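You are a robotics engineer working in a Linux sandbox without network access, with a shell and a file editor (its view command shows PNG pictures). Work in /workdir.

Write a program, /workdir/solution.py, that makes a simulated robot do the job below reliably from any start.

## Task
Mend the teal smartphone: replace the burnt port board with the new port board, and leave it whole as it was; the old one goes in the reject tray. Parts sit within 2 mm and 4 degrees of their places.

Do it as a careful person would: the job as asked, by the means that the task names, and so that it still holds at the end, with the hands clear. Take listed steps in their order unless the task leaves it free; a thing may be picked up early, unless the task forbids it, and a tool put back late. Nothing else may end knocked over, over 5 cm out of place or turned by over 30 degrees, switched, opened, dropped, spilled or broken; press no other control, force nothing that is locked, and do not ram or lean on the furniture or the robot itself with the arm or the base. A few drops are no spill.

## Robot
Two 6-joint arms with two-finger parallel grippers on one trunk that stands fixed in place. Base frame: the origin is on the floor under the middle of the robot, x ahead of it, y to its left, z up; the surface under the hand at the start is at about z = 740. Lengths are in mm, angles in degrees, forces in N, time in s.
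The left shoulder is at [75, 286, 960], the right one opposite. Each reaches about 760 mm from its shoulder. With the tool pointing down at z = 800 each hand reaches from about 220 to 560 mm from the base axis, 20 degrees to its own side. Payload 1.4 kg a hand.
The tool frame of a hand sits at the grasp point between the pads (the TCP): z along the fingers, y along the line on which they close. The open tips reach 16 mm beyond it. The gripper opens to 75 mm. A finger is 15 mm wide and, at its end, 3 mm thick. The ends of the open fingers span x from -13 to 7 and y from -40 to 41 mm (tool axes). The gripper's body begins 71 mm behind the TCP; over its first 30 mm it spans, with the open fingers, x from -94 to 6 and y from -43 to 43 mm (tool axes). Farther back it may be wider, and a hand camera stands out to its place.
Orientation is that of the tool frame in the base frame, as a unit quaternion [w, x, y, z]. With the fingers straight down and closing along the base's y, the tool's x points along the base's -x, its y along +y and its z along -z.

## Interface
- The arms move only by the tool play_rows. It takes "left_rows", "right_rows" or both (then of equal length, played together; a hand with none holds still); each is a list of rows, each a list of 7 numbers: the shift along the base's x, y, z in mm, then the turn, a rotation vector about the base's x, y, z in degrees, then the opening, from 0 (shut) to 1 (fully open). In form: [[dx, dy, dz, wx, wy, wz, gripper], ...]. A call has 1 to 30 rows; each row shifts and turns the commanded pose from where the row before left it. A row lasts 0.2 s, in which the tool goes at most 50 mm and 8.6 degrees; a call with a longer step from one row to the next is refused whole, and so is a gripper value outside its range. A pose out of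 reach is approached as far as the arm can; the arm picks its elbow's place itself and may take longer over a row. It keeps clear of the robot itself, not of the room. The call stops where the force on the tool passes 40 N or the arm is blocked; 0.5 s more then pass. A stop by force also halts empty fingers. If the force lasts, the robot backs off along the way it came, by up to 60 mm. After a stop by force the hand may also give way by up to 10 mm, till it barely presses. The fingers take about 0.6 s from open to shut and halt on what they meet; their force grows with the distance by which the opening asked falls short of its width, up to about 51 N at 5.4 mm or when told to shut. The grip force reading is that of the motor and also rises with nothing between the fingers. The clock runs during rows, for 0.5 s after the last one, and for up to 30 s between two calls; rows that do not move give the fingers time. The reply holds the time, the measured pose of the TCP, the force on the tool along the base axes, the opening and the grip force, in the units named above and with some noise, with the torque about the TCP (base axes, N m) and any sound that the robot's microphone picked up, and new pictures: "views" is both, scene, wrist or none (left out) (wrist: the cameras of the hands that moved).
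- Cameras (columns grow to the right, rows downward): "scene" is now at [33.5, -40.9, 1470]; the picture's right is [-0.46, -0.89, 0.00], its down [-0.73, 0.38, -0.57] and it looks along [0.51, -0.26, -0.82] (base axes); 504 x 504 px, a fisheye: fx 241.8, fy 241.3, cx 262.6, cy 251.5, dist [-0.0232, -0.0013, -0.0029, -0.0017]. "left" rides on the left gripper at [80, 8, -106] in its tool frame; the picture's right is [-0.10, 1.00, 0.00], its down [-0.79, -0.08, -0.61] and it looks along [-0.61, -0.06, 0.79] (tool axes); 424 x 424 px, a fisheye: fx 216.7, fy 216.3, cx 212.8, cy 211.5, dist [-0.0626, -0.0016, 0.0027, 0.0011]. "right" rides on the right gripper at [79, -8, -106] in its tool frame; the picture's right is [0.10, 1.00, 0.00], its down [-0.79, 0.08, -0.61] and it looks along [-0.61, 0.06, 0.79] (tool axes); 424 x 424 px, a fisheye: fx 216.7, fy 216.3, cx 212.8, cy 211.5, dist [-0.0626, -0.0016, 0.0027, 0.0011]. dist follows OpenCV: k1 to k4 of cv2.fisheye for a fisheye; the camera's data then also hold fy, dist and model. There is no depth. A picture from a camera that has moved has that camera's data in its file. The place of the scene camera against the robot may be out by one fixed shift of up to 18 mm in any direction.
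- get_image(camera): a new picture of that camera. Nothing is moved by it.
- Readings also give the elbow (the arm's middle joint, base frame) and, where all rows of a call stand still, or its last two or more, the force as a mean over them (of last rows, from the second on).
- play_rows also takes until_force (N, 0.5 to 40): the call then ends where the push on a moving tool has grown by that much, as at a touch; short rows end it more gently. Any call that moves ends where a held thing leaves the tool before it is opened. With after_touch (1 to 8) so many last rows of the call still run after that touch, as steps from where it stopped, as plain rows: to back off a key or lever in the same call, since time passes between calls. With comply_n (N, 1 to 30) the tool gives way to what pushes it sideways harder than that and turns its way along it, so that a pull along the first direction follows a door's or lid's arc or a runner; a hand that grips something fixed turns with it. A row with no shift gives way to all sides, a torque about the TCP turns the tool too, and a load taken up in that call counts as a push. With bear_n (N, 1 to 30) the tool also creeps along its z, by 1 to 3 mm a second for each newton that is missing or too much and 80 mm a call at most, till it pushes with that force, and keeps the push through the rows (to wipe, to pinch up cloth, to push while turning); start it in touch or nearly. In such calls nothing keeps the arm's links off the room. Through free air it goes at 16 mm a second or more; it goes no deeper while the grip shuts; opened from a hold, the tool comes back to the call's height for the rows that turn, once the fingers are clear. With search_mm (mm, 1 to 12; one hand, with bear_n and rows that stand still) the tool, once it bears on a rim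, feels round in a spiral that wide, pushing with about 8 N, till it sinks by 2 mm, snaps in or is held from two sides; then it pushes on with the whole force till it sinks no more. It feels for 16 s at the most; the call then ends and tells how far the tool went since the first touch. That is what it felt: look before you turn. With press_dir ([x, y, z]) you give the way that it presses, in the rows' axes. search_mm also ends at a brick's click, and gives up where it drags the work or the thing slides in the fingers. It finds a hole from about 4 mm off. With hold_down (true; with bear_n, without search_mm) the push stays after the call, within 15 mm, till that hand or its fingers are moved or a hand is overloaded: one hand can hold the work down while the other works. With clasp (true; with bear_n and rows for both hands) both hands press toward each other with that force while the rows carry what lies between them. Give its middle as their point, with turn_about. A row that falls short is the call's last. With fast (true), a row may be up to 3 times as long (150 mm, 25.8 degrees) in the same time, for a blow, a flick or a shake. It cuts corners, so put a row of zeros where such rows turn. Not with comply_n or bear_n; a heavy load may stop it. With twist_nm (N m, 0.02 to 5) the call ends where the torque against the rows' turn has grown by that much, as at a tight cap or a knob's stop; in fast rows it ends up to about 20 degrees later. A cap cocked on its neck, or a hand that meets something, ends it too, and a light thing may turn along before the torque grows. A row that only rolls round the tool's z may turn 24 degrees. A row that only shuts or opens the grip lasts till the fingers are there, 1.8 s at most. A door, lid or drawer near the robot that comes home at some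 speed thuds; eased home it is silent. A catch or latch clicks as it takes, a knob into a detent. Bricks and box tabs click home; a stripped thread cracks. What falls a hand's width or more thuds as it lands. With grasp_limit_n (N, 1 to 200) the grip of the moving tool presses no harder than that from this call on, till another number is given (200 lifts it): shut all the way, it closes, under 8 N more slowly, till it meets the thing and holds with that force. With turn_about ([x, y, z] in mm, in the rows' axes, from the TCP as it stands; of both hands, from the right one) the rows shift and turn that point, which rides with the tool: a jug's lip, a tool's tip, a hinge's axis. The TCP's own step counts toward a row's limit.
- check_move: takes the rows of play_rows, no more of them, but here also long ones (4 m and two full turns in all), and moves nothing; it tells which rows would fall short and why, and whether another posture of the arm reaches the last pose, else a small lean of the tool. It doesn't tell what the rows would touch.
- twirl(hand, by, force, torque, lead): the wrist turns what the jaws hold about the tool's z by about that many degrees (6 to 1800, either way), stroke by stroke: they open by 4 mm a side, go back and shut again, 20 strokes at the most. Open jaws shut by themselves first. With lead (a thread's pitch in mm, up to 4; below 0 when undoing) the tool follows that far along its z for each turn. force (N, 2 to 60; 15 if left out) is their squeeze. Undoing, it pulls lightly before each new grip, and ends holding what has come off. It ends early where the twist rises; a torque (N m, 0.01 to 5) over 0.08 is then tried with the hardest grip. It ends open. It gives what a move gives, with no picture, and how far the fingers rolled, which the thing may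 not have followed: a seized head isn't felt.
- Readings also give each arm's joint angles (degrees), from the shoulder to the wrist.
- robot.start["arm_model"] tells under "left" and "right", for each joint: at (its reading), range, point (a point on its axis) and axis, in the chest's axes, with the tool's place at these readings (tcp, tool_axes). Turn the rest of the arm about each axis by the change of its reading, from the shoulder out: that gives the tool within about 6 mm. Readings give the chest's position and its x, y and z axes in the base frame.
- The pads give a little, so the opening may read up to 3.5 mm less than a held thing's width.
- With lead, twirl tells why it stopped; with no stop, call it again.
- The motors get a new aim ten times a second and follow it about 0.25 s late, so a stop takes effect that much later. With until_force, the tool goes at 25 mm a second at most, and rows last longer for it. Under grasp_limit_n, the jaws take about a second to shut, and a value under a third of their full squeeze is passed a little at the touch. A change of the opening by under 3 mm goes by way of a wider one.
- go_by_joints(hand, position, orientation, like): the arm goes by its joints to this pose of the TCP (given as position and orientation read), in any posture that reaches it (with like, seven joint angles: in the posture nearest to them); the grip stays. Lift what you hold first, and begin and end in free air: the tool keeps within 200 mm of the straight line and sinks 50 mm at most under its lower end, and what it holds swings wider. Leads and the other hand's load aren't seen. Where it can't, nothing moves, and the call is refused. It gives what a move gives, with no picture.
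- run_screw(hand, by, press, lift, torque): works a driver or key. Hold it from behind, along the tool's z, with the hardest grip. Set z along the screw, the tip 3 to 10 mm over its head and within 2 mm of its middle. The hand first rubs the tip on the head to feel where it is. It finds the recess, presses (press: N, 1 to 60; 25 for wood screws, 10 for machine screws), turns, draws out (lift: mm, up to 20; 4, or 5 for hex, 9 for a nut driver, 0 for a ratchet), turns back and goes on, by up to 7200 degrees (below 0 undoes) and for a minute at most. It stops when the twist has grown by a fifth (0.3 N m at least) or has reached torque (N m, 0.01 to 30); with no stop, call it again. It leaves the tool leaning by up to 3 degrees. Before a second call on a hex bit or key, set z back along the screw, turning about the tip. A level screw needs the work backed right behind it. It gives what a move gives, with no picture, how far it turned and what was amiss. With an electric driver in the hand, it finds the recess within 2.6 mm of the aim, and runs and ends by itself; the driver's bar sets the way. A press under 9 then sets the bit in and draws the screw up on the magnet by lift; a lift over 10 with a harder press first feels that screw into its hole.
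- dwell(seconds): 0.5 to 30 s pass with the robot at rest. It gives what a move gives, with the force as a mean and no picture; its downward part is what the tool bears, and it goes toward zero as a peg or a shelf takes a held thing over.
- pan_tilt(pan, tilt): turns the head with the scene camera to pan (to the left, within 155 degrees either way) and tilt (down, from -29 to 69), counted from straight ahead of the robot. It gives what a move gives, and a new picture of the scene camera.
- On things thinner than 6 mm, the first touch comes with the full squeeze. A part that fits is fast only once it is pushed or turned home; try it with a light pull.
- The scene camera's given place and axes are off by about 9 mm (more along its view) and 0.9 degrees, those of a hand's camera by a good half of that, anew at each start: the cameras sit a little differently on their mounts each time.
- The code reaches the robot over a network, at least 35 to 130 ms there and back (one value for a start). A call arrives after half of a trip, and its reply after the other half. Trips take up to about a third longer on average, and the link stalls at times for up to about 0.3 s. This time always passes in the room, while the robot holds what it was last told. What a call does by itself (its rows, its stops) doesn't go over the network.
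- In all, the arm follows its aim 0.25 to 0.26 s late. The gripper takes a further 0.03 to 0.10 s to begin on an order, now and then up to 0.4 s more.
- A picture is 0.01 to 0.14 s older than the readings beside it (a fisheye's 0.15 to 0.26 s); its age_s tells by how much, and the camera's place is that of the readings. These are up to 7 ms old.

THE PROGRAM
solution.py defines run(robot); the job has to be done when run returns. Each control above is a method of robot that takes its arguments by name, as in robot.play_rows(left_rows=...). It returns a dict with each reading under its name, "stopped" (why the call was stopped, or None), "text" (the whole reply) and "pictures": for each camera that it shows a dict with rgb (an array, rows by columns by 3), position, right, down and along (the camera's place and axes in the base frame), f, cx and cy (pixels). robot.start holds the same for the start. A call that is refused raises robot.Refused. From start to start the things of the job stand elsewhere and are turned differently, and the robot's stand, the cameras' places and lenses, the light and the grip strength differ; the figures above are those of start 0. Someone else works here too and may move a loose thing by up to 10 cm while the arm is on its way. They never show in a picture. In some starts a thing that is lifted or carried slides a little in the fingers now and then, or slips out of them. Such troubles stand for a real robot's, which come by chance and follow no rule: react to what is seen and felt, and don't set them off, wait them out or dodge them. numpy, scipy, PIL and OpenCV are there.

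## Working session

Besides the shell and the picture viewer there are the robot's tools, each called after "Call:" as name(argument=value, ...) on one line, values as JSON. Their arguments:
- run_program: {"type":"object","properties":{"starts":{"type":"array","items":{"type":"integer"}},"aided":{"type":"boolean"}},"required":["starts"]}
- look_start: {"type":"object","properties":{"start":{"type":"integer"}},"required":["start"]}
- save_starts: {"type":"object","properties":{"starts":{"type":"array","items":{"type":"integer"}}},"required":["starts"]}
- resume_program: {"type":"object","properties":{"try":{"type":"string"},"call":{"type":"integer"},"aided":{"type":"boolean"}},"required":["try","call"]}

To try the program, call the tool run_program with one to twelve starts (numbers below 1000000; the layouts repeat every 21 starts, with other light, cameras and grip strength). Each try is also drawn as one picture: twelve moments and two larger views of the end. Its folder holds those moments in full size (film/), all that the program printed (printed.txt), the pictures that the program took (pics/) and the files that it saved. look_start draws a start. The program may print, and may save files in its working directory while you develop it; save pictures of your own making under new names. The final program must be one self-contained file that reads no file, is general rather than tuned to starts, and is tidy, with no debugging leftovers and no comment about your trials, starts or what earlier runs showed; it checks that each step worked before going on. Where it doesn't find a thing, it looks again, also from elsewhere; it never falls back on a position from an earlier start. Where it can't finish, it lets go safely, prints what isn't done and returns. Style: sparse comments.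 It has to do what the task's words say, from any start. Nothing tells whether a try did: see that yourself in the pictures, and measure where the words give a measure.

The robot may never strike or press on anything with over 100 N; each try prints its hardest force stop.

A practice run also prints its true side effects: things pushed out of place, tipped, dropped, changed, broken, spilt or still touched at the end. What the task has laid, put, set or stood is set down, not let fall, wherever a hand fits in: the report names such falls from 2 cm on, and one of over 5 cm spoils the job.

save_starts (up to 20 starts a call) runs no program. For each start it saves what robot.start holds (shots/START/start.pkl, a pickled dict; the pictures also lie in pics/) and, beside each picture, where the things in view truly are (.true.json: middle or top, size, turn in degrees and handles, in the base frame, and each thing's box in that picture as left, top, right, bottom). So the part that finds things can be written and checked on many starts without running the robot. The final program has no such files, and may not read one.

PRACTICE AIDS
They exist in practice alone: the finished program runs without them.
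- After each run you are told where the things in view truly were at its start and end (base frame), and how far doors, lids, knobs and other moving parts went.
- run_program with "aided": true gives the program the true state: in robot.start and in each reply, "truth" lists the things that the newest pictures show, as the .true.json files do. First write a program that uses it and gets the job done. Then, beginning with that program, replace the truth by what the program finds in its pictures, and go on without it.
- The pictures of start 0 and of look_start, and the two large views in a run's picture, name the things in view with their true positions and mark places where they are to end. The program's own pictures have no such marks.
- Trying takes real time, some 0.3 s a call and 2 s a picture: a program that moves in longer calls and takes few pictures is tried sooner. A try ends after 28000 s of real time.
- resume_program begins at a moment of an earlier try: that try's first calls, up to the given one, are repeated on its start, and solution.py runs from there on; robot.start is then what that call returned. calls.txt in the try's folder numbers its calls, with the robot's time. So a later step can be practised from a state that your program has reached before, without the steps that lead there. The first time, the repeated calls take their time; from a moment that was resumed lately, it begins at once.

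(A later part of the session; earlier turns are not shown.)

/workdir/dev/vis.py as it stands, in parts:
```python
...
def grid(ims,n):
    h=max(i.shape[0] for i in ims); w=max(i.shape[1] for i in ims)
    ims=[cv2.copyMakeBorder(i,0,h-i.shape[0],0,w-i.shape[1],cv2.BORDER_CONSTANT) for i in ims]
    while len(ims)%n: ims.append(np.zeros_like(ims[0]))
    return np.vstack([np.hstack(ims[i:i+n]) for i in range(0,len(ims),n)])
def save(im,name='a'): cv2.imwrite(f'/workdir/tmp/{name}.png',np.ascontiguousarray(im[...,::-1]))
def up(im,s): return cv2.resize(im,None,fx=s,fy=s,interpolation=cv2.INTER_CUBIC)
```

```bash
cd /workdir; cat > dev/lib0.py <<'EOF'
import numpy as np, cv2, pickle
from scipy.spatial.transform import Rotation as Rot
np.set_printoptions(linewidth=200,suppress=True,precision=2)
inv = np.linalg.inv
DOWN = np.diag([-1.0, 1.0, -1.0])
def rv(v): return Rot.from_rotvec(np.radians(np.asarray(v, float))).as_matrix()
def logR(R): return np.degrees(Rot.from_matrix(R).as_rotvec())
def pose(p=(0,0,0), R=np.eye(3)):
    T = np.eye(4); T[:3,:3] = R; T[:3,3] = p
    return T
def apply(T, P): return np.asarray(P, float) @ T[:3,:3].T + T[:3,3]
def gap(A,B): return np.r_[B[:3,3]-A[:3,3], logR(B[:3,:3]@A[:3,:3].T)]
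def shifted(T,d): return pose(T[:3,3]+d[:3], rv(d[3:])@T[:3,:3])
def read_pose(rep,h='right'):
    w,x,y,z=rep[h+'_orientation']
    return pose(rep[h+'_position'],Rot.from_quat([x,y,z,w]).as_matrix())
LOG=[]; OUT=open('out.txt','w')
def say(*a): print(*a,file=OUT,flush=True)
def dump(): pickle.dump(LOG, open('log.pkl', 'wb'))
USE=[0,1,3,4,5,6]
class Kin:
    def __init__(s, start, hand):
        m=start['arm_model'][hand]
        base=np.array(start['chest position'])
        s.at=np.array(m['at'])[USE]; s.pt=np.array(m['point'])[USE]+base; s.ax=np.array(m['axis'])[USE]
        s.ax/=np.linalg.norm(s.ax,axis=1,keepdims=True)
        s.lim=np.array(m['range'])[USE]
        u,_,vt=np.linalg.svd(np.array(m['tool_axes']).T)
        s.T0=pose(np.array(m['tcp'])+base,u@vt)
    def fk(s,q,jac=False):
        T=np.eye(4); A=[];P=[]
        for a,p,R in zip(s.ax,s.pt,rv(s.ax*(q-s.at)[:,None])):
            A.append(T[:3,:3]@a); P.append(apply(T,p))
            T=T@pose(p-R@p,R)
        T=T@s.T0
        if not jac: return T
        return T,np.vstack([np.radians(np.cross(A,T[:3,3]-np.array(P))).T,np.array(A).T])
    def ik(s,T,q):
        q=np.array(q,float)
        for _ in range(20):
            C,J=s.fk(q,True); e=gap(C,T)
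            if np.abs(e).max()<1e-3: break
            d=np.linalg.solve(J.T@J+1e-4*np.eye(6),J.T@e); q+=d/max(1,np.abs(d).max()/15)
        return q
BAND=np.array([0.25,0.8,0.48,0.4,0.2,0.38])
class Arm:
    def __init__(s,robot):
        s.robot=robot; s.kin=Kin(robot.start,'right'); s.grip=1.0
        s.take(robot.start); s.side=np.zeros(6); s.qc=s.q.copy()
    def take(s,rep):
        s.rep=rep; s.T=read_pose(rep)
        s.q=s.kin.ik(s.T,np.array(rep['right_joint angles'])[USE])
    def play(s,rows,**kw):
        for i in range(0,len(rows),30):
            rep=s.robot.play_rows(right_rows=[[float(v) for v in r]+[s.grip] for r in rows[i:i+30]],**kw)
            s.take(rep); LOG.append(('play',rep))
            ex=[l for l in rep['text'].split('\n') if not l.startswith(('left_','right_','chest','head','clock','left joints','right joints'))]
            if ex: say('   >>',ex)
    def joints(s,qs,still=1,**kw):
        Ts=[s.kin.fk(q) for q in [s.qc]+list(qs)]
        s.play([gap(a,b) for a,b in zip(Ts,Ts[1:])]+[np.zeros(6)]*still,**kw)
        s.qc=qs[-1].copy()
    def glide(s,T,step=25,still=1,**kw):
        d=gap(s.T,T); n=int(max(1,np.ceil(np.linalg.norm(d[:3])/step),np.ceil(np.linalg.norm(d[3:])/6)))
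        off=s.qc-s.q-s.side*BAND; q=s.q; qs=[]
        for k in range(1,n+1):
            qn=s.kin.ik(shifted(s.T,d*k/n),q)
            s.side=np.clip(s.side+(qn-q)/0.1,-1,1); q=qn
            qs.append(q+off+s.side*BAND)
        s.joints(qs,still,**kw)
EOF
cat > dev/e4.py <<'EOF'
def run(robot):
    A=Arm(robot); rng=np.random.default_rng(0)
    robot.play_rows(left_rows=[list((np.array([280,300,1000])-robot.start['left_position'])/10)+[0,0,0,1]]*10)
    c=np.array([t['centre'] for t in robot.start['truth'] if t['name']=='phone holder'][0])*[1,1,0]
    R=rv([10,0,0])@rv([0,0,90])@DOWN
    A.glide(pose(c+[0,63,880],R)); say(gap(A.T,pose(c+[0,63,880],R)))
    T=pose(c+[0,63,830],R)
    A.glide(T); say(gap(A.T,T),A.q)
    for j in range(6):
        A.joints([A.qc+np.eye(6)[j]*-3]); A.joints([A.qc+np.eye(6)[j]*3]); q0=A.q.copy(); c0=A.qc.copy(); tr=[]
        for d in [0.1]*8+[0.25]*4+[-0.25]*12:
            A.joints([A.qc+np.eye(6)[j]*d],0); tr.append((A.qc-c0-(A.q-q0))[j])
        say('joint',j,np.array(tr))
    for k in range(6):
        T=pose(c+[0,63,830]+rng.normal(size=3)*3,rv(rng.normal(size=3)*0.7)@R)
        say('A')
        for i in range(5):
            A.glide(T); say(gap(A.T,T),A.kin.ik(T,A.q)-A.q)
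    s=np.array([1,1,1,-1,1,1.])
    for k in range(6):
        T=pose(c+[0,63,830]+rng.normal(size=3)*3,rv(rng.normal(size=3)*0.7)@R)
        say('B')
        for i in range(4):
            qt=A.kin.ik(T,A.q); qc=A.qc+qt-A.q+(s-A.side)*BAND; A.side=s.copy()
            b=qc-s*(2*BAND+0.6)
            A.joints([b,b,b,b+0.5*(qc-b),b+0.75*(qc-b),b+0.9*(qc-b),qc]); say(gap(A.T,T),A.kin.ik(T,A.q)-A.q)
    dump()
EOF
cat dev/lib0.py dev/e4.py > solution.py
```

```text
(no output)
```

Call:
run_program(starts=[3], aided=true)

```text
start 3: the program ran to its end; ended at 218 s after 213 calls; force stops 0; side effects: none; picture: runs/007_start3/film.png
truly, at the start (base frame, mm): new port board middle [385.0, 50.0, 759.0], turned -90.0 degrees; back cover middle [455.0, -115.0, 782.0], turned -90.0 degrees; scrap top [490.0, 90.0, 752.0], turned -90.0 degrees; phone holder middle [455.0, -115.0, 761.0], turned -90.0 degrees; blue job board middle [435.0, -115.0, 772.0], turned -90.0 degrees; reject tray middle [490.0, 90.0, 759.0], turned -90.0 degrees; folded blue t-shirt middle [351.0, 399.0, 769.0], turned -179.0 degrees; folded blue t-shirt middle [355.0, 393.0, 749.0], turned 179.0 degrees; phone repair leaflet middle [718.0, -31.0, 873.0], turned -78.0 degrees
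truly, at the end (base frame, mm): new port board middle [385.0, 50.0, 759.0], turned -90.0 degrees; back cover middle [455.0, -115.0, 782.0], turned -90.0 degrees; scrap top [490.0, 90.0, 752.0], turned -90.0 degrees; phone holder middle [455.0, -115.0, 761.0], turned -90.0 degrees; blue job board middle [435.0, -115.0, 772.0], turned -90.0 degrees; reject tray middle [490.0, 90.0, 759.0], turned -90.0 degrees; phone repair leaflet middle [718.0, -31.0, 873.0], turned -78.0 degrees; folded blue t-shirt middle [351.0, 399.0, 769.0], turned -179.0 degrees; folded blue t-shirt middle [355.0, 393.0, 749.0], turned 179.0 degrees
```

```bash
cd /workdir; cat $(ls -d runs/*|tail -1)/out.txt
```

```text
[ 0.1   1.5   0.6   0.26 -0.02  0.24]
[-0.7  -1.3  -0.3  -0.15  0.24  0.02] [ 33.72  49.62  66.89  57.62  81.72 -55.86]
joint 0 [ 0.04 -0.02  0.03  0.12  0.1   0.15  0.19  0.2   0.05  0.09  0.23  0.3   0.03 -0.1  -0.23 -0.37 -0.36 -0.25 -0.41 -0.44 -0.5  -0.53 -0.56 -0.52]
joint 1 [ 0.11  0.   -0.85 -0.67 -0.56 -0.71 -0.63 -0.55 -0.3  -0.22 -0.31 -0.21 -0.46 -0.74 -0.95 -1.21 -1.52 -1.76 -1.93 -2.16 -2.48 -2.6  -2.81 -2.44]
joint 2 [ 0.17  0.15 -0.31 -0.24 -0.14 -0.13  0.01 -0.54 -0.41 -0.79 -0.88 -0.31 -0.42 -0.58 -0.39 -0.58 -0.64 -0.71 -0.57 -0.38 -0.62 -0.48 -0.5  -0.63]
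joint 3 [-0.53 -0.44 -0.19 -0.09 -0.45 -0.17 -0.07  0.02 -0.09 -0.37  0.02 -0.21 -0.48 -0.79 -0.36 -0.63 -0.46 -0.54 -0.26 -0.58 -0.36 -0.67 -0.52 -0.68]
joint 4 [ 0.1   0.1   0.34 -0.28 -0.17 -0.08  0.02  0.12  0.39  0.05  0.3  -0.18 -0.38 -0.55 -0.8  -0.91 -0.46 -0.71 -0.96 -0.73 -1.13 -0.8  -0.72 -0.97]
joint 5 [ 0.1   0.2   0.35  0.3   0.25  0.18  0.36  0.46 -0.16  0.2   0.27  0.58  0.2  -0.05 -0.3  -0.28 -0.42 -0.52 -0.77 -0.64 -0.93 -0.53 -0.52 -0.6 ]
A
[-4.12  1.9  -8.58 -0.48  0.9   0.53] [ 0.44  0.97  0.22 -0.17 -0.1  -0.08]
[-1.32 -1.2  -6.68 -0.47  0.79 -0.05] [-0.05  0.95 -0.18  0.14 -0.04  0.01]
[ 1.98  0.5   3.52  0.42 -0.6  -0.01] [-0.09 -0.52  0.12 -0.32 -0.03 -0.08]
[-1.02  0.4   1.32  0.1  -0.1  -0.13] [ 0.1  -0.4   0.42 -0.18 -0.    0.23]
[ 0.38 -1.1   1.32 -0.07  0.22 -0.02] [-0.16  0.1  -0.49  0.63 -0.07 -0.13]
A
[-0.39 -2.36 -4.51 -0.29  0.09 -0.41] [-0.15  0.1   0.88 -0.77  0.22  0.25]
[-0.49  0.54  1.89  0.03  0.02  0.39] [ 0.08 -0.15 -0.16  0.36 -0.07 -0.31]
[ 2.51  1.64  0.59  0.44 -0.49 -0.3 ] [-0.04  0.03 -0.21 -0.51 -0.06  0.26]
[-1.39 -0.36  0.49 -0.22  0.27  0.33] [ 0.07 -0.   -0.11  0.49  0.   -0.26]
[ 0.81 -0.36 -0.61  0.11 -0.16 -0.43] [-0.1  -0.04  0.22 -0.41  0.02  0.33]
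A
[-0.78  0.64  2.86  0.15 -0.01  0.22] [ 0.08 -0.38  0.    0.3  -0.13 -0.13]
[ 3.02  2.84  0.76  0.48 -0.49  0.1 ] [ 0.04  0.24 -0.63 -0.28 -0.13 -0.05]
[-6.78 -4.46 -5.54 -0.98  1.46  0.09] [ 0.01  0.2   0.91  0.66 -0.02 -0.08]
[ 3.32  2.24  2.56  0.4  -0.69 -0.41] [ 0.01 -0.02 -0.57 -0.26  0.09  0.41]
[-0.18 -1.16 -1.34 -0.17  0.12  0.55] [-0.07  0.09  0.14  0.04  0.01 -0.63]
A
[ 1.73 -0.87 -0.39  0.17  0.17 -0.51] [-0.3   0.34 -0.54  0.21 -0.21  0.24]
[-0.47  0.43  0.31  0.08 -0.29  0.1 ] [ 0.11 -0.39  0.64 -0.54  0.09  0.  ]
[-0.67 -0.57  1.21 -0.24 -0.13  0.11] [ 0.09 -0.28  0.23  0.08  0.27 -0.06]
[ 0.73 -0.77  0.81 -0.08 -0.11 -0.05] [-0.08 -0.05 -0.09  0.09  0.12 -0.05]
[ 1.13  1.03  0.61  0.16 -0.21  0.1 ] [ 0.02  0.06 -0.25 -0.06 -0.03 -0.08]
A
[ 0.11 -0.92 -3.83 -0.62  0.44 -0.19] [-0.    0.94 -0.8   0.55  0.29  0.16]
[-0.09 -0.12  1.37  0.43 -0.15  0.09] [-0.1  -0.54  0.65 -0.45 -0.29 -0.17]
[-2.19  0.18  2.17 -0.06  0.2  -0.21] [ 0.14 -0.37  0.17  0.35 -0.03  0.35]
[ 4.31  2.38  1.07  0.35 -0.57  0.22] [-0.04  0.48 -1.13  0.02  0.   -0.26]
[-1.29 -1.52 -3.23 -0.22  0.35 -0.03] [-0.07  0.15  0.48 -0.21 -0.01 -0.03]
A
[-1.43  0.77  4.12  0.31 -0.14 -0.1 ] [ 0.11 -0.79  0.46  0.   -0.16  0.23]
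[-0.43  0.27 -0.68  0.08  0.08  0.16] [ 0.02  0.01  0.14 -0.11 -0.12 -0.13]
[-0.33 -0.23 -0.58 -0.09 -0.08  0.07] [ 0.04 -0.08  0.29 -0.22  0.12 -0.03]
[ 0.67 -0.53 -0.88 -0.    0.02 -0.17] [-0.11  0.15 -0.07 -0.07 -0.    0.06]
[ 0.27  0.37  0.82 -0.01  0.    0.07] [ 0.02  0.07 -0.31  0.26  0.   -0.05]
B
[-1.96 -0.09 -2.35 -0.41  0.59 -0.03] [ 0.13  0.49 -0.34  0.55  0.03  0.16]
[-0.16  0.21 -1.25 -0.32 -0.    0.24] [ 0.13  0.26 -0.17  0.11  0.25 -0.14]
[-0.06 -0.89  0.05  0.34 -0.12 -0.17] [-0.17 -0.45  0.78 -0.63 -0.21  0.03]
[ 1.54  0.11  3.75  0.09 -0.21 -0.1 ] [-0.08 -0.14 -0.63  0.54  0.05  0.02]
B
[-0.46  0.34 -1.31 -0.04  0.08  0.07] [ 0.06  0.11  0.1  -0.12 -0.01 -0.01]
[-1.16 -1.56 -2.41 -0.2   0.25 -0.08] [-0.07  0.    0.56 -0.24  0.03  0.  ]
[ 1.24  0.84  1.89  0.13 -0.27  0.36] [ 0.03 -0.04 -0.36  0.16  0.01 -0.34]
[ 0.14  0.54  1.29  0.12 -0.07 -0.11] [ 0.02 -0.11 -0.11  0.07 -0.06  0.13]
B
[-1.2  -0.45 -0.73 -0.26  0.06 -0.27] [ 0.09 -0.08  0.32 -0.1   0.21  0.35]
[-0.2  -0.35 -0.63  0.15  0.12 -0.02] [-0.09 -0.05  0.22 -0.15 -0.2  -0.06]
[ 1.3  -0.75  0.57 -0.1  -0.29  0.03] [-0.07 -0.06 -0.   -0.1   0.23 -0.13]
[ 0.3   2.05  1.37  0.23 -0.12 -0.04] [ 0.14  0.03 -0.39  0.1  -0.11  0.19]
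B
[-2.17  0.59 -2.81  0.02  0.5   0.14] [ 0.1   0.23  0.23 -0.05 -0.3  -0.01]
[-0.27 -0.51  0.39 -0.22  0.11 -0.06] [ 0.01  0.08 -0.24  0.37  0.13  0.05]
[ 0.43 -0.51  0.99  0.02 -0.15  0.08] [-0.06 -0.18  0.1  -0.03  0.05 -0.15]
[ 1.03 -0.11  1.09  0.02 -0.29 -0.09] [-0.03 -0.13 -0.   -0.12  0.16  0.05]
B
[-0.51  0.49 -0.88  0.08  0.05  0.05] [ 0.05  0.    0.2  -0.21 -0.09  0.01]
[-0.41  0.09 -0.98 -0.    0.14 -0.11] [ 0.01  0.11  0.02 -0.03 -0.07  0.12]
[ 0.49 -0.01 -0.08 -0.08  0.03  0.29] [-0.01  0.18 -0.31  0.24  0.02 -0.31]
[-0.31 -0.91 -0.18 -0.08 -0.09 -0.29] [-0.03 -0.21  0.44 -0.28  0.14  0.25]
B
[ 1.15 -0.54  0.9   0.19  0.07  0.07] [-0.2   0.09 -0.38  0.28 -0.22 -0.26]
[-0.85 -1.34 -0.5  -0.22  0.16 -0.  ] [-0.04 -0.07  0.26  0.07  0.09 -0.05]
[-0.85  0.66 -0.8   0.1  -0.18  0.14] [ 0.13 -0.32  0.76 -0.65  0.01 -0.01]
[ 1.45  1.26  2.6   0.18 -0.39 -0.2 ] [ 0.05 -0.11 -0.4   0.05  0.09  0.25]
```

```bash
cd /workdir; cat > dev/k2.py <<'EOF'
import sys; sys.path.insert(0,'dev')
import pickle, numpy as np
np.set_printoptions(linewidth=220,suppress=True,precision=2)
L=pickle.load(open('runs/007_start3/log.pkl','rb'))
for j in range(6):
    R=[r for t,r in L[2+26*j+1:2+26*j+26]]
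    Q=np.array([r['right_joint angles'] for r in R])[:,[0,1,3,4,5,6]]
    P=np.array([r['right_position'] for r in R])
    print(j); print((Q-Q[0]).T[[j]]); print((P-P[0]).T); print('others',np.ptp(Q,axis=0))
print(L[5][1]['text'])
print([ (r['right_orientation']) for t,r in L[30:36]])
EOF
python dev/k2.py
```

```text
0
[[ 0.   0.1  0.3  0.3  0.3  0.4  0.5  0.6  0.7  1.   1.3  1.4  1.6  1.6  1.4  1.3  1.2  1.   0.6  0.5  0.3  0.1 -0.1 -0.3 -0.6]]
[[ 0.  -0.5 -1.  -2.8 -2.8 -3.3 -3.3 -3.6 -4.2 -6.  -7.2 -7.7 -8.4 -8.7 -8.1 -6.5 -6.7 -5.5 -4.1 -2.8 -2.8 -1.  -1.2  0.9  1.2]
 [ 0.   0.7  1.5  1.3  1.4  1.7  2.7  3.   3.9  5.8  7.6  8.7  9.9  9.4  8.6  8.8  7.4  6.2  3.7  2.9  1.   0.6 -1.9 -2.4 -5.5]
 [ 0.   0.  -0.1 -1.4 -1.3 -1.3 -1.3 -1.5 -1.6 -2.  -2.  -1.8 -1.9 -2.  -2.2 -2.9 -2.8 -2.6 -3.  -3.3 -2.8 -2.7 -2.7 -1.9 -2.6]]
others [2.2 0.6 0.6 0.8 0.2 0.4]
1
[[0.  0.  0.2 1.1 1.  1.1 1.2 1.2 1.2 1.4 1.5 1.8 2.  2.  2.  2.  2.  2.  2.  2.  2.  2.  1.8 1.8 1.3]]
[[  0.    0.    0.   -2.   -1.8  -1.9  -1.7  -1.7  -1.8  -2.3  -2.1  -2.7  -3.5  -3.4  -3.6  -2.6  -2.5  -2.6  -3.2  -2.3  -2.1  -2.7  -2.2  -2.6  -1.1]
 [  0.   -0.1  -0.2  -1.6  -1.5  -1.5  -1.5  -1.5  -1.2  -2.1  -1.5  -2.2  -2.5  -2.7  -3.3  -2.2  -2.3  -2.4  -2.7  -2.5  -3.   -3.3  -2.7  -3.1  -2.3]
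 [  0.   -0.1  -1.4  -8.1  -7.9  -8.1  -8.6  -8.9  -8.9 -10.7 -11.3 -13.8 -15.5 -15.5 -15.5 -15.5 -15.4 -15.3 -15.1 -14.7 -14.7 -14.2 -13.6 -13.2  -9.1]]
others [0.2 2.  0.2 0.5 0.1 0.1]
2
[[ 0.   0.   0.1  0.5  0.5  0.5  0.9  0.9  1.2  1.6  2.1  2.3  2.   2.   1.8  1.5  1.5  1.1  1.1  0.7  0.3  0.3 -0.2 -0.4 -0.5]]
[[ 0.   0.1 -0.2 -1.6 -1.7 -1.7 -3.  -2.7 -4.  -4.8 -6.9 -7.2 -8.8 -8.1 -8.  -6.5 -5.4 -4.1 -3.7 -1.9 -0.4  0.1  1.9  2.9  2.6]
 [ 0.   0.   0.1 -1.3 -1.2 -1.2 -1.8 -2.2 -3.1 -3.9 -4.9 -4.9 -5.4 -4.9 -5.1 -4.6 -4.2 -3.2 -3.3 -2.  -0.5 -0.2  0.5  1.   1.9]
 [ 0.   0.2  0.1 -1.3 -1.4 -1.4 -2.2 -2.1 -3.1 -4.2 -6.  -6.  -4.7 -4.6 -4.2 -2.8 -2.7 -1.2 -0.9  1.1  2.7  2.8  4.7  5.9  6.2]]
others [0.1 0.5 2.8 0.8 0.1 0.1]
3
[[ 0.   0.3  0.3  0.3  0.3  0.7  0.7  0.7  0.7  1.   1.4  1.4  1.8  1.8  1.7  1.3  1.3  0.8  0.8  0.2  0.2 -0.3 -0.3 -0.6 -0.6]]
[[ 0.  -1.2 -1.2 -1.5 -1.9 -3.7 -3.7 -3.7 -3.7 -4.8 -6.2 -6.2 -7.3 -7.3 -7.1 -5.4 -5.7 -4.2 -3.8 -2.2 -2.1 -0.9 -0.4  1.9  1.4]
 [ 0.  -0.4 -0.3 -0.5 -0.9 -1.8 -1.7 -1.7 -1.7 -2.5 -3.3 -3.1 -4.4 -4.4 -4.4 -3.7 -2.9 -1.  -1.5 -0.3 -0.6  1.9  1.   1.2  2.1]
 [ 0.  -0.1 -0.1 -0.5 -1.  -1.1 -1.  -1.  -0.9 -0.9 -1.1 -0.8 -1.3 -1.2 -1.1 -0.8 -0.8 -0.7 -0.6 -0.5 -0.7 -0.5 -0.2  0.1 -0.3]]
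others [0.3 0.2 0.3 2.4 0.2 0.1]
4
[[ 0.   0.   0.   0.   0.6  0.6  0.6  0.6  0.6  0.6  1.3  1.3  2.   1.8  1.7  1.7  1.7  0.9  0.9  1.   0.5  0.5  0.1 -0.3 -0.3]]
[[ 0.   0.   0.5  0.5  1.1  1.4  1.1  1.1  1.4  1.7  2.6  2.8  3.7  4.1  3.5  3.6  3.3  2.4  2.5  2.3  1.6  1.2 -0.2 -0.6 -0.6]
 [ 0.  -0.1 -0.6 -0.5 -1.4 -2.1 -1.6 -1.6 -1.9 -2.5 -3.7 -4.1 -5.4 -4.9 -4.7 -4.7 -4.2 -3.  -3.1 -2.3 -2.1 -1.8 -1.2 -0.4 -0.4]
 [ 0.   0.   0.1  0.2  0.1  0.   0.1  0.1  0.1  0.1  0.4  0.2  0.5  0.7  0.5  0.6  0.9  0.3  0.2  0.5 -1.  -0.7 -1.6 -1.4 -1.4]]
others [0.2 0.1 0.5 0.5 2.3 0.2]
5
[[ 0.   0.   0.   0.1  0.2  0.3  0.5  0.5  0.5  1.2  1.2  1.3  1.3  1.4  1.4  1.4  1.1  1.1  0.9  0.9  0.6  0.6 -0.1 -0.3 -0.5]]
[[ 0.   0.   0.  -0.4 -0.5 -0.9 -1.  -0.8 -0.8 -1.1 -1.  -0.5  0.1 -0.2 -0.2 -0.2 -0.3 -0.4 -0.1 -0.1  0.  -0.1  0.4  0.7  0.9]
 [ 0.   0.   0.  -0.8 -0.5 -0.1 -0.1 -0.4 -0.4 -0.2  0.3 -0.4  0.1  0.5  0.5  0.5  0.1  0.1  0.   0.  -0.2 -0.2 -0.3 -0.3 -0.3]
 [ 0.   0.1  0.1  0.1  0.3  0.6  0.8  0.6  0.6  0.5  0.7  0.8  0.3  0.4  0.4  0.4  0.6  0.4  0.5  0.5  0.7  0.5  0.5  0.8  0.8]]
others [0.2 0.1 0.1 0.4 0.2 1.9]
clock: 11.3
left_position: [282.8, 302.4, 999.3]
left_orientation: [0.004, 0.0, 1.0, 0.006]
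left_ft_force: [2.6, 0.0, -0.4]
left_wrist_torque: [0.07, -0.02, 0.03]
left_width: 75.0
left_gripper_force: 0.1
left_joint angles: [0.0, -1.5, 0.0, 101.6, 79.5, 90.7, -0.1]
left_elbow: [73.1, 300.0, 1224.2]
right_position: [454.2, -48.3, 827.6]
right_orientation: [-0.064, 0.708, -0.701, -0.063]
right_ft_force: [-1.3, -2.0, 0.3]
right_wrist_torque: [0.01, -0.04, 0.03]
right_width: 75.0
right_gripper_force: 0.0
right_joint angles: [34.0, 49.8, 0.0, 67.2, 57.2, 81.4, -56.2]
right_elbow: [244.2, -176.0, 1130.1]
right joints allow a turn about the tool's z of: [180.0, -60.0]
chest position: [0.1, -0.2, 960.0]
chest axes: [[1.0, 0.0, 0.0], [0.0, 1.0, 0.0], [0.0, 0.0, 1.0]]
head pan, tilt: [-4.9, 42.2]
[[0.067, -0.704, 0.704, 0.063], [0.066, -0.703, 0.705, 0.063], [0.057, -0.704, 0.705, 0.065], [0.058, -0.704, 0.705, 0.065], [0.058, -0.704, 0.705, 0.065], [0.057, -0.703, 0.706, 0.066]]
```

```bash
cd /workdir; cat > dev/lib1.py <<'EOF'
def cam_pose(pic):
    u, _, vt = np.linalg.svd(np.array([pic['right'], pic['down'], pic['along']]).T)
    return pose(pic['position'], u @ vt)
def pixel(pic, X):
    r = np.hypot(X[...,0], X[...,1]) + 1e-9
    th = np.arctan2(r, X[...,2]); k = pic['dist']; t2 = th*th
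    d = th*(1+t2*(k[0]+t2*(k[1]+t2*(k[2]+t2*k[3]))))/r
    return np.stack([pic['f']*d*X[...,0]+pic['cx'], pic['fy']*d*X[...,1]+pic['cy']], -1)
def ray(pic, uv):
    uv=np.asarray(uv,float)
    x=(uv[...,0]-pic['cx'])/pic['f']; y=(uv[...,1]-pic['cy'])/pic['fy']
    d=np.hypot(x,y)+1e-9; th=d.copy(); k=pic['dist']
    for _ in range(8):
        t2=th*th; th=d/(1+t2*(k[0]+t2*(k[1]+t2*(k[2]+t2*k[3]))))
    return np.stack([np.sin(th)*x/d,np.sin(th)*y/d,np.cos(th)],-1)
def sample(img, uv):
    uv = uv.astype(np.float32); sh = uv.shape[:-1]
    uv = uv.reshape(sh[0], -1, 2)
    return cv2.remap(img, uv[...,0], uv[...,1], cv2.INTER_LINEAR).reshape(sh + img.shape[2:])
def line(a, b, col, n, trim=0.0):
    a, b = np.array(a, float), np.array(b, float)
    t = trim+(1-2*trim)*(np.arange(n)[:,None]+0.5)/n
    return np.hstack([a+t*(b-a), np.tile((b-a)/np.linalg.norm(b-a), (n,1)), np.tile(col, (n,1))])
def arc(c, r, col, n, a0=0, a1=360):
    a = np.radians(a0+(np.arange(n)+0.5)/n*(a1-a0))
    return np.hstack([np.array(c)+r*np.stack([np.cos(a), np.sin(a), 0*a], -1), np.stack([-np.sin(a), np.cos(a), 0*a], -1), np.tile(col, (n,1))])
def rounded(hx,hy,r,z,col,n,c=(0,0)):
    E=[]
    for i,(sx,sy) in enumerate(((1,1),(-1,1),(-1,-1),(1,-1))):
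        E.append(arc([c[0]+sx*(hx-r),c[1]+sy*(hy-r),z],r,col,n[0],90*i,90*i+90))
    for s in (1,-1):
        E.append(line([c[0]+s*hx,c[1]-s*(hy-r),z],[c[0]+s*hx,c[1]+s*(hy-r),z],col,n[2]))
        E.append(line([c[0]+s*(hx-r),c[1]+s*hy,z],[c[0]-s*(hx-r),c[1]+s*hy,z],col,n[1]))
    return np.vstack(E)
def facing(E,cam):
    d=cam-E[:,:3]
    return (d[:,0]*E[:,4]-d[:,1]*E[:,3])/d[:,2]
def geom(pic, T, E):
    p = pixel(pic, apply(T, E[:,:3]))
    t = pixel(pic, apply(T, E[:,:3]+0.2*E[:,3:6]))-p
    t /= np.linalg.norm(t, axis=1, keepdims=True)
    return p, t, np.stack([-t[:,1], t[:,0]], -1)
def seen(pic,p):
    ok=np.hypot(p[:,0]-212, p[:,1]-212) < 205
    if 'mask' in pic: ok &= sample(pic['mask'], p[:,None])[:,0] == 0
    return ok
def search(pic, T, E, r):
    p, t, n = geom(pic, T, E)
    s = np.arange(-r-1.5, r+1.51, 0.5)
    uv = p[:,None,None]+s[None,:,None,None]*n[:,None,None]+np.array([-1,0,1.])[None,None,:,None]*t[:,None,None]
    prof = (sample(pic['rgb'].astype(np.float32), uv).mean(2)*E[:,None,6:9]).sum(-1)
    g = prof[:,:-4]+prof[:,1:-3]-prof[:,3:-1]-prof[:,4:]
    ss = s[2:-2]
    k = np.argmax((g*np.exp(-0.5*(ss/(1.2*r))**2))[:,1:-1], 1)+1
    i = np.arange(len(E))
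    a, b, c = g[i,k-1], g[i,k], g[i,k+1]
    d = ss[k]+0.5*np.clip(0.5*(a-c)/np.minimum(a-2*b+c, -1e-6), -1, 1)
    ok=seen(pic,p)
    return p+d[:,None]*n, n, ok*(b>12)*np.minimum(b/40, 1), ok
def shift_scores(pic, T, E, reach):
    img = cv2.GaussianBlur(pic['rgb'].astype(np.float32), (0,0), 1.0)
    gy, gx = np.gradient(img, axis=(0,1))
    p, t, n = geom(pic, T, E)
    s = np.arange(-reach, reach+1); grid = np.stack(np.meshgrid(s, s), -1)
    uv = p[:,None,None]+grid
    g = ((sample(gx, uv)*n[:,None,None,:1]+sample(gy, uv)*n[:,None,None,1:])*E[:,None,None,6:9]).sum(-1)
    return np.clip(-g/8, -0.3, 1).mean(0), grid
def nudge(T, x, c): return T @ pose(c + x[:3], rv(x[3:])) @ pose(-c)
def track(views,T0,ranges=(8,6,4,3,2,2),sig=(30,30,30,10,10,10),c=None,x=None):
    c=views[0][1][:,:3].mean(0) if c is None else c
    x=np.zeros(6) if x is None else np.array(x,float); sig=np.array(sig,float)/0.25
    for r in ranges:
        obs=[search(p,nudge(T0,x,c),E,r) for p,E in views]
        w=np.concatenate([o[2] for o in obs])
        def f(x):
            T=nudge(T0,x,c)
            return np.concatenate([((pixel(p,apply(T,E[:,:3]))-o[0])*o[1]).sum(1) for (p,E),o in zip(views,obs)])
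        for _ in range(3):
            e=f(x); J=np.stack([(f(x+0.01*v)-e)/0.01 for v in np.eye(6)],1)
            ww=w/(1+(e/(0.25*r))**2)**2
            x=x-np.linalg.solve(J.T@(J*ww[:,None])+np.diag(1/sig**2),J.T@(ww*e)+x/sig**2)
    return nudge(T0,x,c),((w>0)&(np.abs(f(x))<0.7)).sum()/max(1,sum(o[3].sum() for o in obs))
def coarse(p,T,E,reach=30):
    s,g=shift_scores(p,T,E,reach); d=g[np.unravel_index(s.argmax(),s.shape)]
    c=apply(T,E[:,:3].mean(0)); r=ray(p,pixel(p,c)+d)*np.linalg.norm(c)
    return pose(r-c)@T
Wh=[1,0,0]; Or=[0.3,-.2,-1]; Te=[-1,0.2,0.2]; Dk=[-0.3,-0.4,-0.5]
FINGER=np.array([[-53.5,2.4,-41.85],[-6.9,0,14.15],[7,0,14.15],[7,2.68,14.15],[7,7.5,-12.83],[7,21.7,-46.85]])
def finger(w,s): return (FINGER+[0,w/2,0])*[1,s,1]
def finger_edges(w):
    E=[]
    for s in (1,-1):
        P=finger(w,s)
        for a,b,n,tr in zip(P,P[1:],(30,5,3,12,20),(0.02,0.15,0.4,0.08,0.08)):
            E.append(line(a,b,Dk,n,tr) if s<0 else line(b,a,Dk,n,tr))
    return np.vstack(E)
def finger_mask(pic,X,w):
    m=np.zeros(pic['rgb'].shape[:2],np.uint8)
    for s in (1,-1):
        P=np.vstack([finger(w,s),[[7,s*(w/2+30),-72],[-60,s*(w/2+30),-72],[-60,s*w/2,-72]]])
        P=np.vstack([np.linspace(a,b,8) for a,b in zip(P,np.roll(P,-1,0))])
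        cv2.fillPoly(m,[pixel(pic,apply(X,P)).round().astype(np.int32)],1)
    return cv2.dilate(m,np.ones((7,7),np.uint8))
def holder_edges(cam,closed):
    E=[]; z=763.3; zc=765.8; hx,hy=56.95,99.43
    for s in (1,-1):
        for e in (line([s*hx,-98*s,z],[s*hx,98*s,z],Wh,50),line([55*s,s*hy,z],[-55*s,s*hy,z],Wh,30)): E.append(e[facing(e,cam)<0.05])
        for y in (32,-32):
            E+=[line([s*54.14,y-8*s,zc],[s*54.14,y+8*s,zc],Or,6),line([s*47,y-s*10,zc],[s*53,y-s*10,zc],Or,4),line([s*53,y+s*10,zc],[s*47,y+s*10,zc],Or,4)]
        E+=[line([13*s,s*95.74,zc],[-13*s,s*95.74,zc],Or,8),line([s*15,s*88,zc],[s*15,s*94,zc],Or,4),line([-s*15,s*94,zc],[-s*15,s*88,zc],Or,4)]
    if closed:
        e=rounded(37.5,80,9.65,775,Te,(5,16,40)); E.append(e[facing(e,cam)<0])
        e=arc([0,8,795.7],17.5,Wh,40); E.append(e[facing(e,cam)<0.03])
    return np.vstack(E)
def level(yaw,lean=0): return rv([0,0,yaw-90])@rv([lean,0,0])@rv([0,0,90])@DOWN
class Job:
    def __init__(s,robot):
        s.robot=robot; s.arm=Arm(robot); s.closed=True
        s.X=inv(cam_pose(robot.start['pictures']['right']))@s.arm.T
        s.W=None
    def shot(s,tag='v'):
        A=s.arm
        pic=s.robot.get_image(camera='right')['pictures']['right']
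        LOG.append((tag,dict(pic=pic,T=A.T,rep=A.rep,X=s.X,W=s.W)))
        return pic
    def jaws(s,w,rows=3,**kw):
        s.arm.grip=float(np.clip(w/75,0,1)); s.arm.play([np.zeros(6)]*rows,**kw)
    def calibrate(s):
        V=[]
        for w in (75,42,10):
            s.jaws(w); V.append((s.shot('f'),finger_edges(s.arm.rep['right_width'])))
        best=(-9,)
        for dz in (-8,-4,0,4,8):
            sc=[shift_scores(p,pose([0,0,dz])@s.X,E,20) for p,E in V]
            t=sum(a for a,_ in sc); i=np.unravel_index(t.argmax(),t.shape)
            if t[i]>best[0]: best=(t[i],np.r_[sc[0][1][i]*140/217,dz])
        s.X,g=track(V,s.X,(6,4,3,2,2),[3.3]*3+[0.35]*3,inv(s.X)[:3,3],np.r_[s.X[:3,:3].T@best[1],0,0,0])
        say('calib',g,inv(s.X)[:3,3])
    def look(s,tag='v',wide=False):
        pic=s.shot(tag); pic['mask']=finger_mask(pic,s.X,s.arm.rep['right_width'])
        T=s.X@inv(s.arm.T)@s.W; E=holder_edges(inv(T)[:3,3],s.closed)
        if wide: T=coarse(pic,T,E)
        T,g=track([(pic,E)],T,c=np.array([0,0,770.]))
        W=s.arm.T@inv(s.X)@T
        say('look',tag,round(g,2),gap(s.W@pose([0,0,770]),W@pose([0,0,770])))
        if g>0.6: s.W=W
        LOG[-1][1].update(H=T,W=s.W)
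        say('  at',s.here()[:3,3])
        return pic
    def here(s): return inv(s.W)@s.arm.T
    def go(s,p,R,**kw):
        s.arm.glide(s.W@pose(p,R),**kw); s.tell(p,R)
    def tell(s,p,R):
        r=s.arm.rep; say('go',np.array(p),gap(pose(p,R),s.here()),r['right_ft_force'],r['right_width'],r['right_gripper_force'],r['clock'])
    def trim(s,p,R,tol=(0.6,0.6,0.7),n=8):
        A=s.arm; T=s.W@pose(p,R)
        for i in range(n):
            e=gap(A.T,T)
            if (np.abs(e[:3])<tol).all() and np.abs(e[3:]).max()<0.6: break
            e[3:]*=0.6; qn=A.kin.ik(shifted(A.kin.fk(A.q),e),A.q); dq=qn-A.q
            side=np.clip(A.side+dq/BAND*1.0,-1,1)
            A.joints([A.qc+dq*0.8+(side-A.side)*BAND*0.7]); A.side=side; s.tell(p,R)
EOF
cat > dev/e5.py <<'EOF'
def run(robot):
    J=Job(robot); A=J.arm
    robot.play_rows(left_rows=[list((np.array([280,300,1000])-robot.start['left_position'])/10)+[0,0,0,1]]*10)
    c=np.array([t['centre'] for t in robot.start['truth'] if t['name']=='phone holder'][0])*[1,1,0]
    J.W=pose(c); R0=level(0); R=level(90)
    try:
        J.go([-60,-150,900],R0,step=45);J.go([-60,-150,830],R0)
        J.calibrate(); A.grip=0.8
        J.go([0,8,850],R0,still=2); J.look(wide=True)
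        J.go([0,8,820],R0,still=2); J.look()
        J.go([0,8,799],R0,step=8); J.trim([0,8,797],R0)
        J.jaws(0); J.go([0,8,815],R0,step=4); J.closed=False
        J.go([-25,-195,815],R0); J.go([-25,-195,775],R0,step=8); J.jaws(60); J.go([-25,-195,840],R0)
        J.go([0,63,820],R,still=2); J.look('open',wide=True)
        J.go([0,63,796],R,step=8); J.trim([0,63,795],R); J.look('open')
        J.trim([0,63,793],R); J.trim([0,63,790],R); J.trim([0,63,787],R); J.look('open')
        J.jaws(0,4,grasp_limit_n=25); J.look('grip')
        for z in (789,792,796,802,812):
            J.go([0,63,z],R,step=2,still=2); J.look('lift')
        J.go([0,100,830],R,still=2); J.look('bay')
        J.go([0,130,815],R,still=2); J.look('bay')
        J.go([0,150,800],R,still=2); J.look('bay')
    finally: dump()
EOF
cat dev/lib0.py dev/lib1.py dev/e5.py > solution.py
```

```text
(no output)
```

Call:
run_program(starts=[5], aided=true)

```text
start 5: the program ran to its end; ended at 71 s after 68 calls; force stops 0; side effects: ph speaker is still touched; picture: runs/008_start5/film.png
truly, at the start (base frame, mm): new port board middle [335.0, 50.0, 759.0], turned -90.0 degrees; back cover middle [405.0, -115.0, 782.0], turned -90.0 degrees; scrap top [440.0, 90.0, 752.0], turned -90.0 degrees; phone holder middle [405.0, -115.0, 761.0], turned -90.0 degrees; blue job board middle [385.0, -115.0, 772.0], turned -90.0 degrees; reject tray middle [440.0, 90.0, 759.0], turned -90.0 degrees; folded blue t-shirt middle [301.0, 399.0, 769.0], turned -179.0 degrees; folded blue t-shirt middle [305.0, 393.0, 749.0], turned 179.0 degrees; blue t-shirt middle [512.0, -545.0, 796.0], its own corners (two of the hem, then the upper outer ends) [[449.0, -605.0, 745.0], [497.0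, -598.0, 745.0], [631.0, -550.0, 745.0], [512.0, -640.0, 745.0]], the middle of its top edge [579.0, -540.0, 815.0], 11% lying open; phone repair leaflet middle [691.0, -18.0, 873.0], turned -90.0 degrees; wash tub middle [521.0, -545.0, 762.0], turned 90.0 degrees
truly, at the end (base frame, mm): new port board middle [335.0, 50.0, 759.0], turned -90.0 degrees; speaker box middle [405.0, 35.0, 783.0], turned -90.0 degrees; back cover middle [375.0, -316.0, 762.0], turned -90.0 degrees; burnt port board middle [405.0, -51.0, 769.0], turned -90.0 degrees; scrap top [440.0, 90.0, 752.0], turned -90.0 degrees; reject tray middle [440.0, 90.0, 759.0], turned -90.0 degrees; phone holder middle [405.0, -115.0, 761.0], turned -90.0 degrees; blue job board middle [385.0, -115.0, 772.0], turned -90.0 degrees; folded blue t-shirt middle [301.0, 399.0, 769.0], turned -179.0 degrees; folded blue t-shirt middle [305.0, 393.0, 749.0], turned 179.0 degrees; phone repair leaflet middle [691.0, -18.0, 873.0], turned -90.0 degrees; red t-shirt middle [600.0, 449.0, 788.0], its own corners (two of the hem, then the upper outer ends) [[714.0, 400.0, 746.0], [594.0, 406.0, 746.0], [616.0, 357.0, 746.0], [697.0, 487.0, 777.0]], the middle of its top edge [652.0, 464.0, 824.0], 12% lying open; wash tub middle [602.0, 458.0, 762.0], turned 90.0 degrees
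```

```bash
cd /workdir; cat $(ls -d runs/*|tail -1)/out.txt
```

```text
go [ -60 -150  900] [-2.5  -1.4  -2.    0.    0.11 -0.11] [0.1, 1.0, 0.9] 75.0 0.0 3.9
go [ -60 -150  830] [1.3 0.  1.2 0.  0.  0. ] [1.3, 0.1, 2.0] 75.0 0.0 5.3
calib 0.9047619047619048 [  77.75    1.37 -112.62]
go [  0   8 850] [ 0.1   2.8   1.4   0.34 -0.34 -0.11] [-4.1, -2.0, -0.6] 60.2 0.0 12.1
look v 0.99 [-3.39  3.74  0.21  1.29  0.6  -0.3 ]
  at [  2.6    8.9  851.04]
go [  0   8 820] [-0.26 -1.51  0.26 -0.26 -0.25  0.19] [-1.3, 0.0, 0.4] 60.2 0.0 13.7
look v 1.0 [ 1.47 -1.82  0.13  0.24  0.05 -0.33]
  at [ -1.83   8.5  820.03]
go [  0   8 799] [ 1.41  0.56 -0.55 -0.16  0.27 -0.06] [-0.7, 0.0, 0.7] 60.2 0.1 15.2
go [  0   8 797] [-0.95  0.05 -1.56  0.07  0.39 -0.06] [0.8, 0.6, 0.5] 60.2 0.0 16.1
go [  0   8 797] [-0.95 -0.15 -1.56  0.07  0.39 -0.06] [0.3, 0.8, -0.4] 60.2 0.1 17.1
go [  0   8 797] [-0.55 -0.14 -1.45 -0.05  0.39 -0.06] [0.1, 0.6, -0.5] 60.2 0.0 18.1
go [  0   8 797] [ 0.05 -0.33 -1.24 -0.05  0.27 -0.06] [1.0, 0.7, -0.6] 60.2 0.0 19.1
go [  0   8 797] [-0.05 -0.12 -1.05 -0.05  0.27 -0.06] [1.1, 1.3, -0.8] 60.2 0.0 20.0
go [  0   8 797] [-0.55 -0.33 -0.95 -0.16  0.39 -0.06] [2.0, 1.2, -1.3] 60.2 0.1 21.0
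go [  0   8 797] [ 1.31  0.66  1.65  0.19 -0.19 -0.05] [1.8, 1.8, -1.3] 60.2 0.1 22.0
go [  0   8 797] [ 1.01  0.45  1.35  0.19 -0.3  -0.05] [4.0, 2.3, -1.5] 60.2 0.1 22.9
   >> ['heard: pop']
go [  0   8 815] [-1.84 -0.86 -1.24 -0.05  0.27 -0.06] [0.7, 0.3, -2.8] 33.5 57.2 26.1
go [ -25 -195  815] [ 3.28 -1.82  4.09 -0.39 -0.42  0.06] [3.7, 0.1, -1.5] 33.5 56.6 28.7
go [ -25 -195  775] [-1.24  0.65  7.65 -0.27  0.04 -0.17] [-4.0, 0.4, 7.6] 33.5 56.5 30.7
go [ -25 -195  840] [ 3.61  0.83 -7.88  0.41  0.28  0.06] [2.6, 0.4, -2.3] 60.5 0.0 33.8
go [  0  63 820] [-1.24  0.05  0.58  0.33  0.41 -0.02] [-3.6, -3.4, -0.4] 60.5 0.0 37.8
look open 0.99 [-1.38  0.42 -1.12 -0.46  0.23  0.48]
  at [  0.42  62.26 822.23]
go [  0  63 796] [ 0.62 -0.34 -0.18  0.63 -0.15 -0.15] [-0.7, -1.2, 1.5] 60.5 0.0 39.6
go [  0  63 795] [-2.22 -1.61 -2.6  -0.35  0.33  0.16] [-3.8, -1.3, 0.7] 60.5 0.1 40.5
go [  0  63 795] [ 1.13  1.24 -0.3  -0.02  0.01  0.16] [1.5, 0.5, -0.1] 60.5 0.1 41.5
go [  0  63 795] [ 0.25  0.32 -1.5  -0.02  0.01  0.16] [1.8, 2.1, 0.5] 60.5 0.1 42.5
go [  0  63 795] [-0.73 -0.71 -2.6  -0.26  0.25 -0.  ] [3.5, 2.4, 0.5] 60.5 0.1 43.5
go [  0  63 795] [-2.03 -1.5  -1.9  -0.51  0.5   0.15] [0.4, 0.2, -0.2] 60.5 0.1 44.4
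go [  0  63 795] [ 1.22  0.56  0.61 -0.1  -0.07  0.08] [4.8, 4.1, -1.3] 60.5 0.1 45.4
go [  0  63 795] [ 0.25 -0.08 -1.09 -0.1  -0.07  0.08] [4.7, 3.1, -1.1] 60.5 0.1 46.4
go [  0  63 795] [-0.05 -0.47 -0.79 -0.18  0.01  0.08] [3.5, 2.0, -0.7] 60.5 0.0 47.4
look open 0.99 [ 0.62 -0.24  0.72  0.35  0.13 -0.21]
  at [ -0.93  62.89 793.09]
go [  0  63 793] [-0.83 -0.41 -0.1  -0.45  0.13  0.04] [1.6, 1.9, -1.5] 60.5 0.1 48.4
go [  0  63 793] [ 0.06  0.01  0.71 -0.21 -0.12  0.04] [2.5, 1.9, -1.8] 60.5 0.0 49.4
go [  0  63 793] [ 0.15  0.51  0.6  -0.21 -0.12  0.04] [2.7, 1.9, -0.5] 60.5 0.1 50.4
go [  0  63 790] [-0.27 -0.1  -0.5   0.2  -0.2   0.05] [2.5, 2.8, -0.1] 60.5 0.1 51.3
go [  0  63 787] [-0.45 -0.62  1.71  0.2  -0.2  -0.11] [1.5, 2.0, -1.0] 60.5 0.0 52.3
go [  0  63 787] [ 1.6   1.84  3.39  0.36 -0.52  0.05] [-4.6, -3.9, 0.5] 60.5 0.1 53.3
go [  0  63 787] [ 1.33  0.9   2.01  0.36 -0.52 -0.11] [1.3, 0.6, 0.9] 60.5 0.0 54.3
go [  0  63 787] [-0.14 -0.54  0.72  0.2  -0.2  -0.11] [0.0, 1.7, 1.2] 60.5 0.2 55.2
go [  0  63 787] [-0.43 -0.34  0.61  0.2  -0.2   0.05] [-2.1, -2.5, 0.7] 60.5 0.0 56.2
look open 1.0 [ 0.52 -1.48 -0.92  0.    0.18 -0.06]
  at [ -1.11  64.16 788.47]
look grip 1.0 [-0.77 -0.25  0.46 -0.08  0.13  0.12]
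  at [ -0.12  63.76 787.43]
   >> ['heard: pop']
go [  0  63 789] [ 0.12  0.63  1.34 -0.13  0.06 -0.18] [-2.6, -2.1, 0.3] 51.5 22.7 59.4
look lift 0.98 [ 0.42 -0.07 -0.05 -0.05 -0.13 -0.13]
  at [ -0.4   63.69 790.43]
go [  0  63 792] [-0.19  0.18 -2.06  0.24 -0.13  0.12] [1.4, 1.4, -1.5] 51.5 22.7 60.6
look lift 1.0 [ 0.32 -0.06  0.34  0.14 -0.17 -0.05]
  at [ -0.48  63.28 789.44]
go [  0  63 796] [-0.89 -0.06 -0.16 -0.31  0.45  0.15] [-0.6, -0.1, -2.5] 51.5 22.8 62.5
look lift 1.0 [-0.18 -0.04  0.08 -0.06 -0.03  0.06]
  at [ -0.64  62.95 795.83]
go [  0  63 802] [-1.55 -0.99  0.64 -0.01  0.07  0.1 ] [3.2, 3.2, -1.2] 51.5 23.1 64.3
look lift 0.98 [ 0.22  0.05  0.02 -0.08  0.12  0.06]
  at [ -1.77  61.91 802.7 ]
go [  0  63 812] [ 1.64  0.63 -0.27  0.24 -0.21 -0.28] [-0.8, 0.7, -1.5] 51.5 22.8 66.4
look lift 0.81 [-0.3   0.13  0.06 -0.09 -0.48 -0.22]
  at [  2.06  63.45 811.76]
go [  0 100 830] [-1.84  0.15  1.64  0.24  0.19  0.26] [-4.4, -4.1, 0.0] 51.5 23.7 67.9
look bay 0.99 [-1.81  2.02 -0.81 -0.24  0.34  0.46]
  at [  0.38  97.9  832.94]
go [  0 130 815] [ 0.58 -0.28  1.59  0.24 -0.4  -0.19] [-4.3, -4.6, -0.3] 51.5 23.3 69.3
look bay 1.0 [-0.19 -0.21 -0.04 -0.2  -0.06 -0.13]
  at [  0.52 129.77 817.08]
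go [  0 150 800] [ 0.01 -0.27 -0.8  -0.21 -0.02 -0.07] [-4.1, -5.4, -0.8] 51.5 23.1 70.8
look bay 0.96 [-0.77 -0.37  0.12  0.23 -0.48  0.08]
  at [  1.25 150.22 798.47]
```

```bash
cd /workdir; cat > dev/d.py <<'EOF'
import sys,os; sys.path.insert(0,'/workdir/dev')
_c=os.getcwd(); os.chdir('/workdir/tmp')
exec(open('/workdir/dev/lib0.py').read()); exec(open('/workdir/dev/lib1.py').read())
os.chdir(_c)
from vis import grid,save,up
from trk import flat
def load(n): 
    import glob
    return [(t,r) for t,r in pickle.load(open(glob.glob(f'/workdir/runs/{n}*')[0]+'/log.pkl','rb')) if t!='play']
def gam(im,g=0.6): return (255*(im/255.)**g).astype(np.uint8)
def draw(pic, T, E, s=3, crop=None, col=(255,255,0), gamma=0.7, im=None):
    if im is None: im = cv2.resize(gam(pic['rgb'],gamma), None, fx=s, fy=s, interpolation=cv2.INTER_CUBIC)
    p = (pixel(pic, apply(T, E[:,:3]))+0.5)*s-0.5
    for i,a in enumerate(p): cv2.circle(im, (int(round(a[0])), int(round(a[1]))), 1, col, -1)
    if crop:
        lo=np.clip(p.min(0)-crop,0,None).astype(int); hi=(p.max(0)+crop).astype(int)
        im=im[lo[1]:hi[1],lo[0]:hi[0]]
    return im[::-1,::-1]
EOF
python - <<'EOF'
exec(open('dev/d.py').read())
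L=load('008')
V=[r for t,r in L if t in('grip','lift','bay')]
save(grid([up(gam(r['pic']['rgb'][100:330,80:345])[::-1,::-1],2) for r in V],3))
EOF
```

```text
(no output)
```

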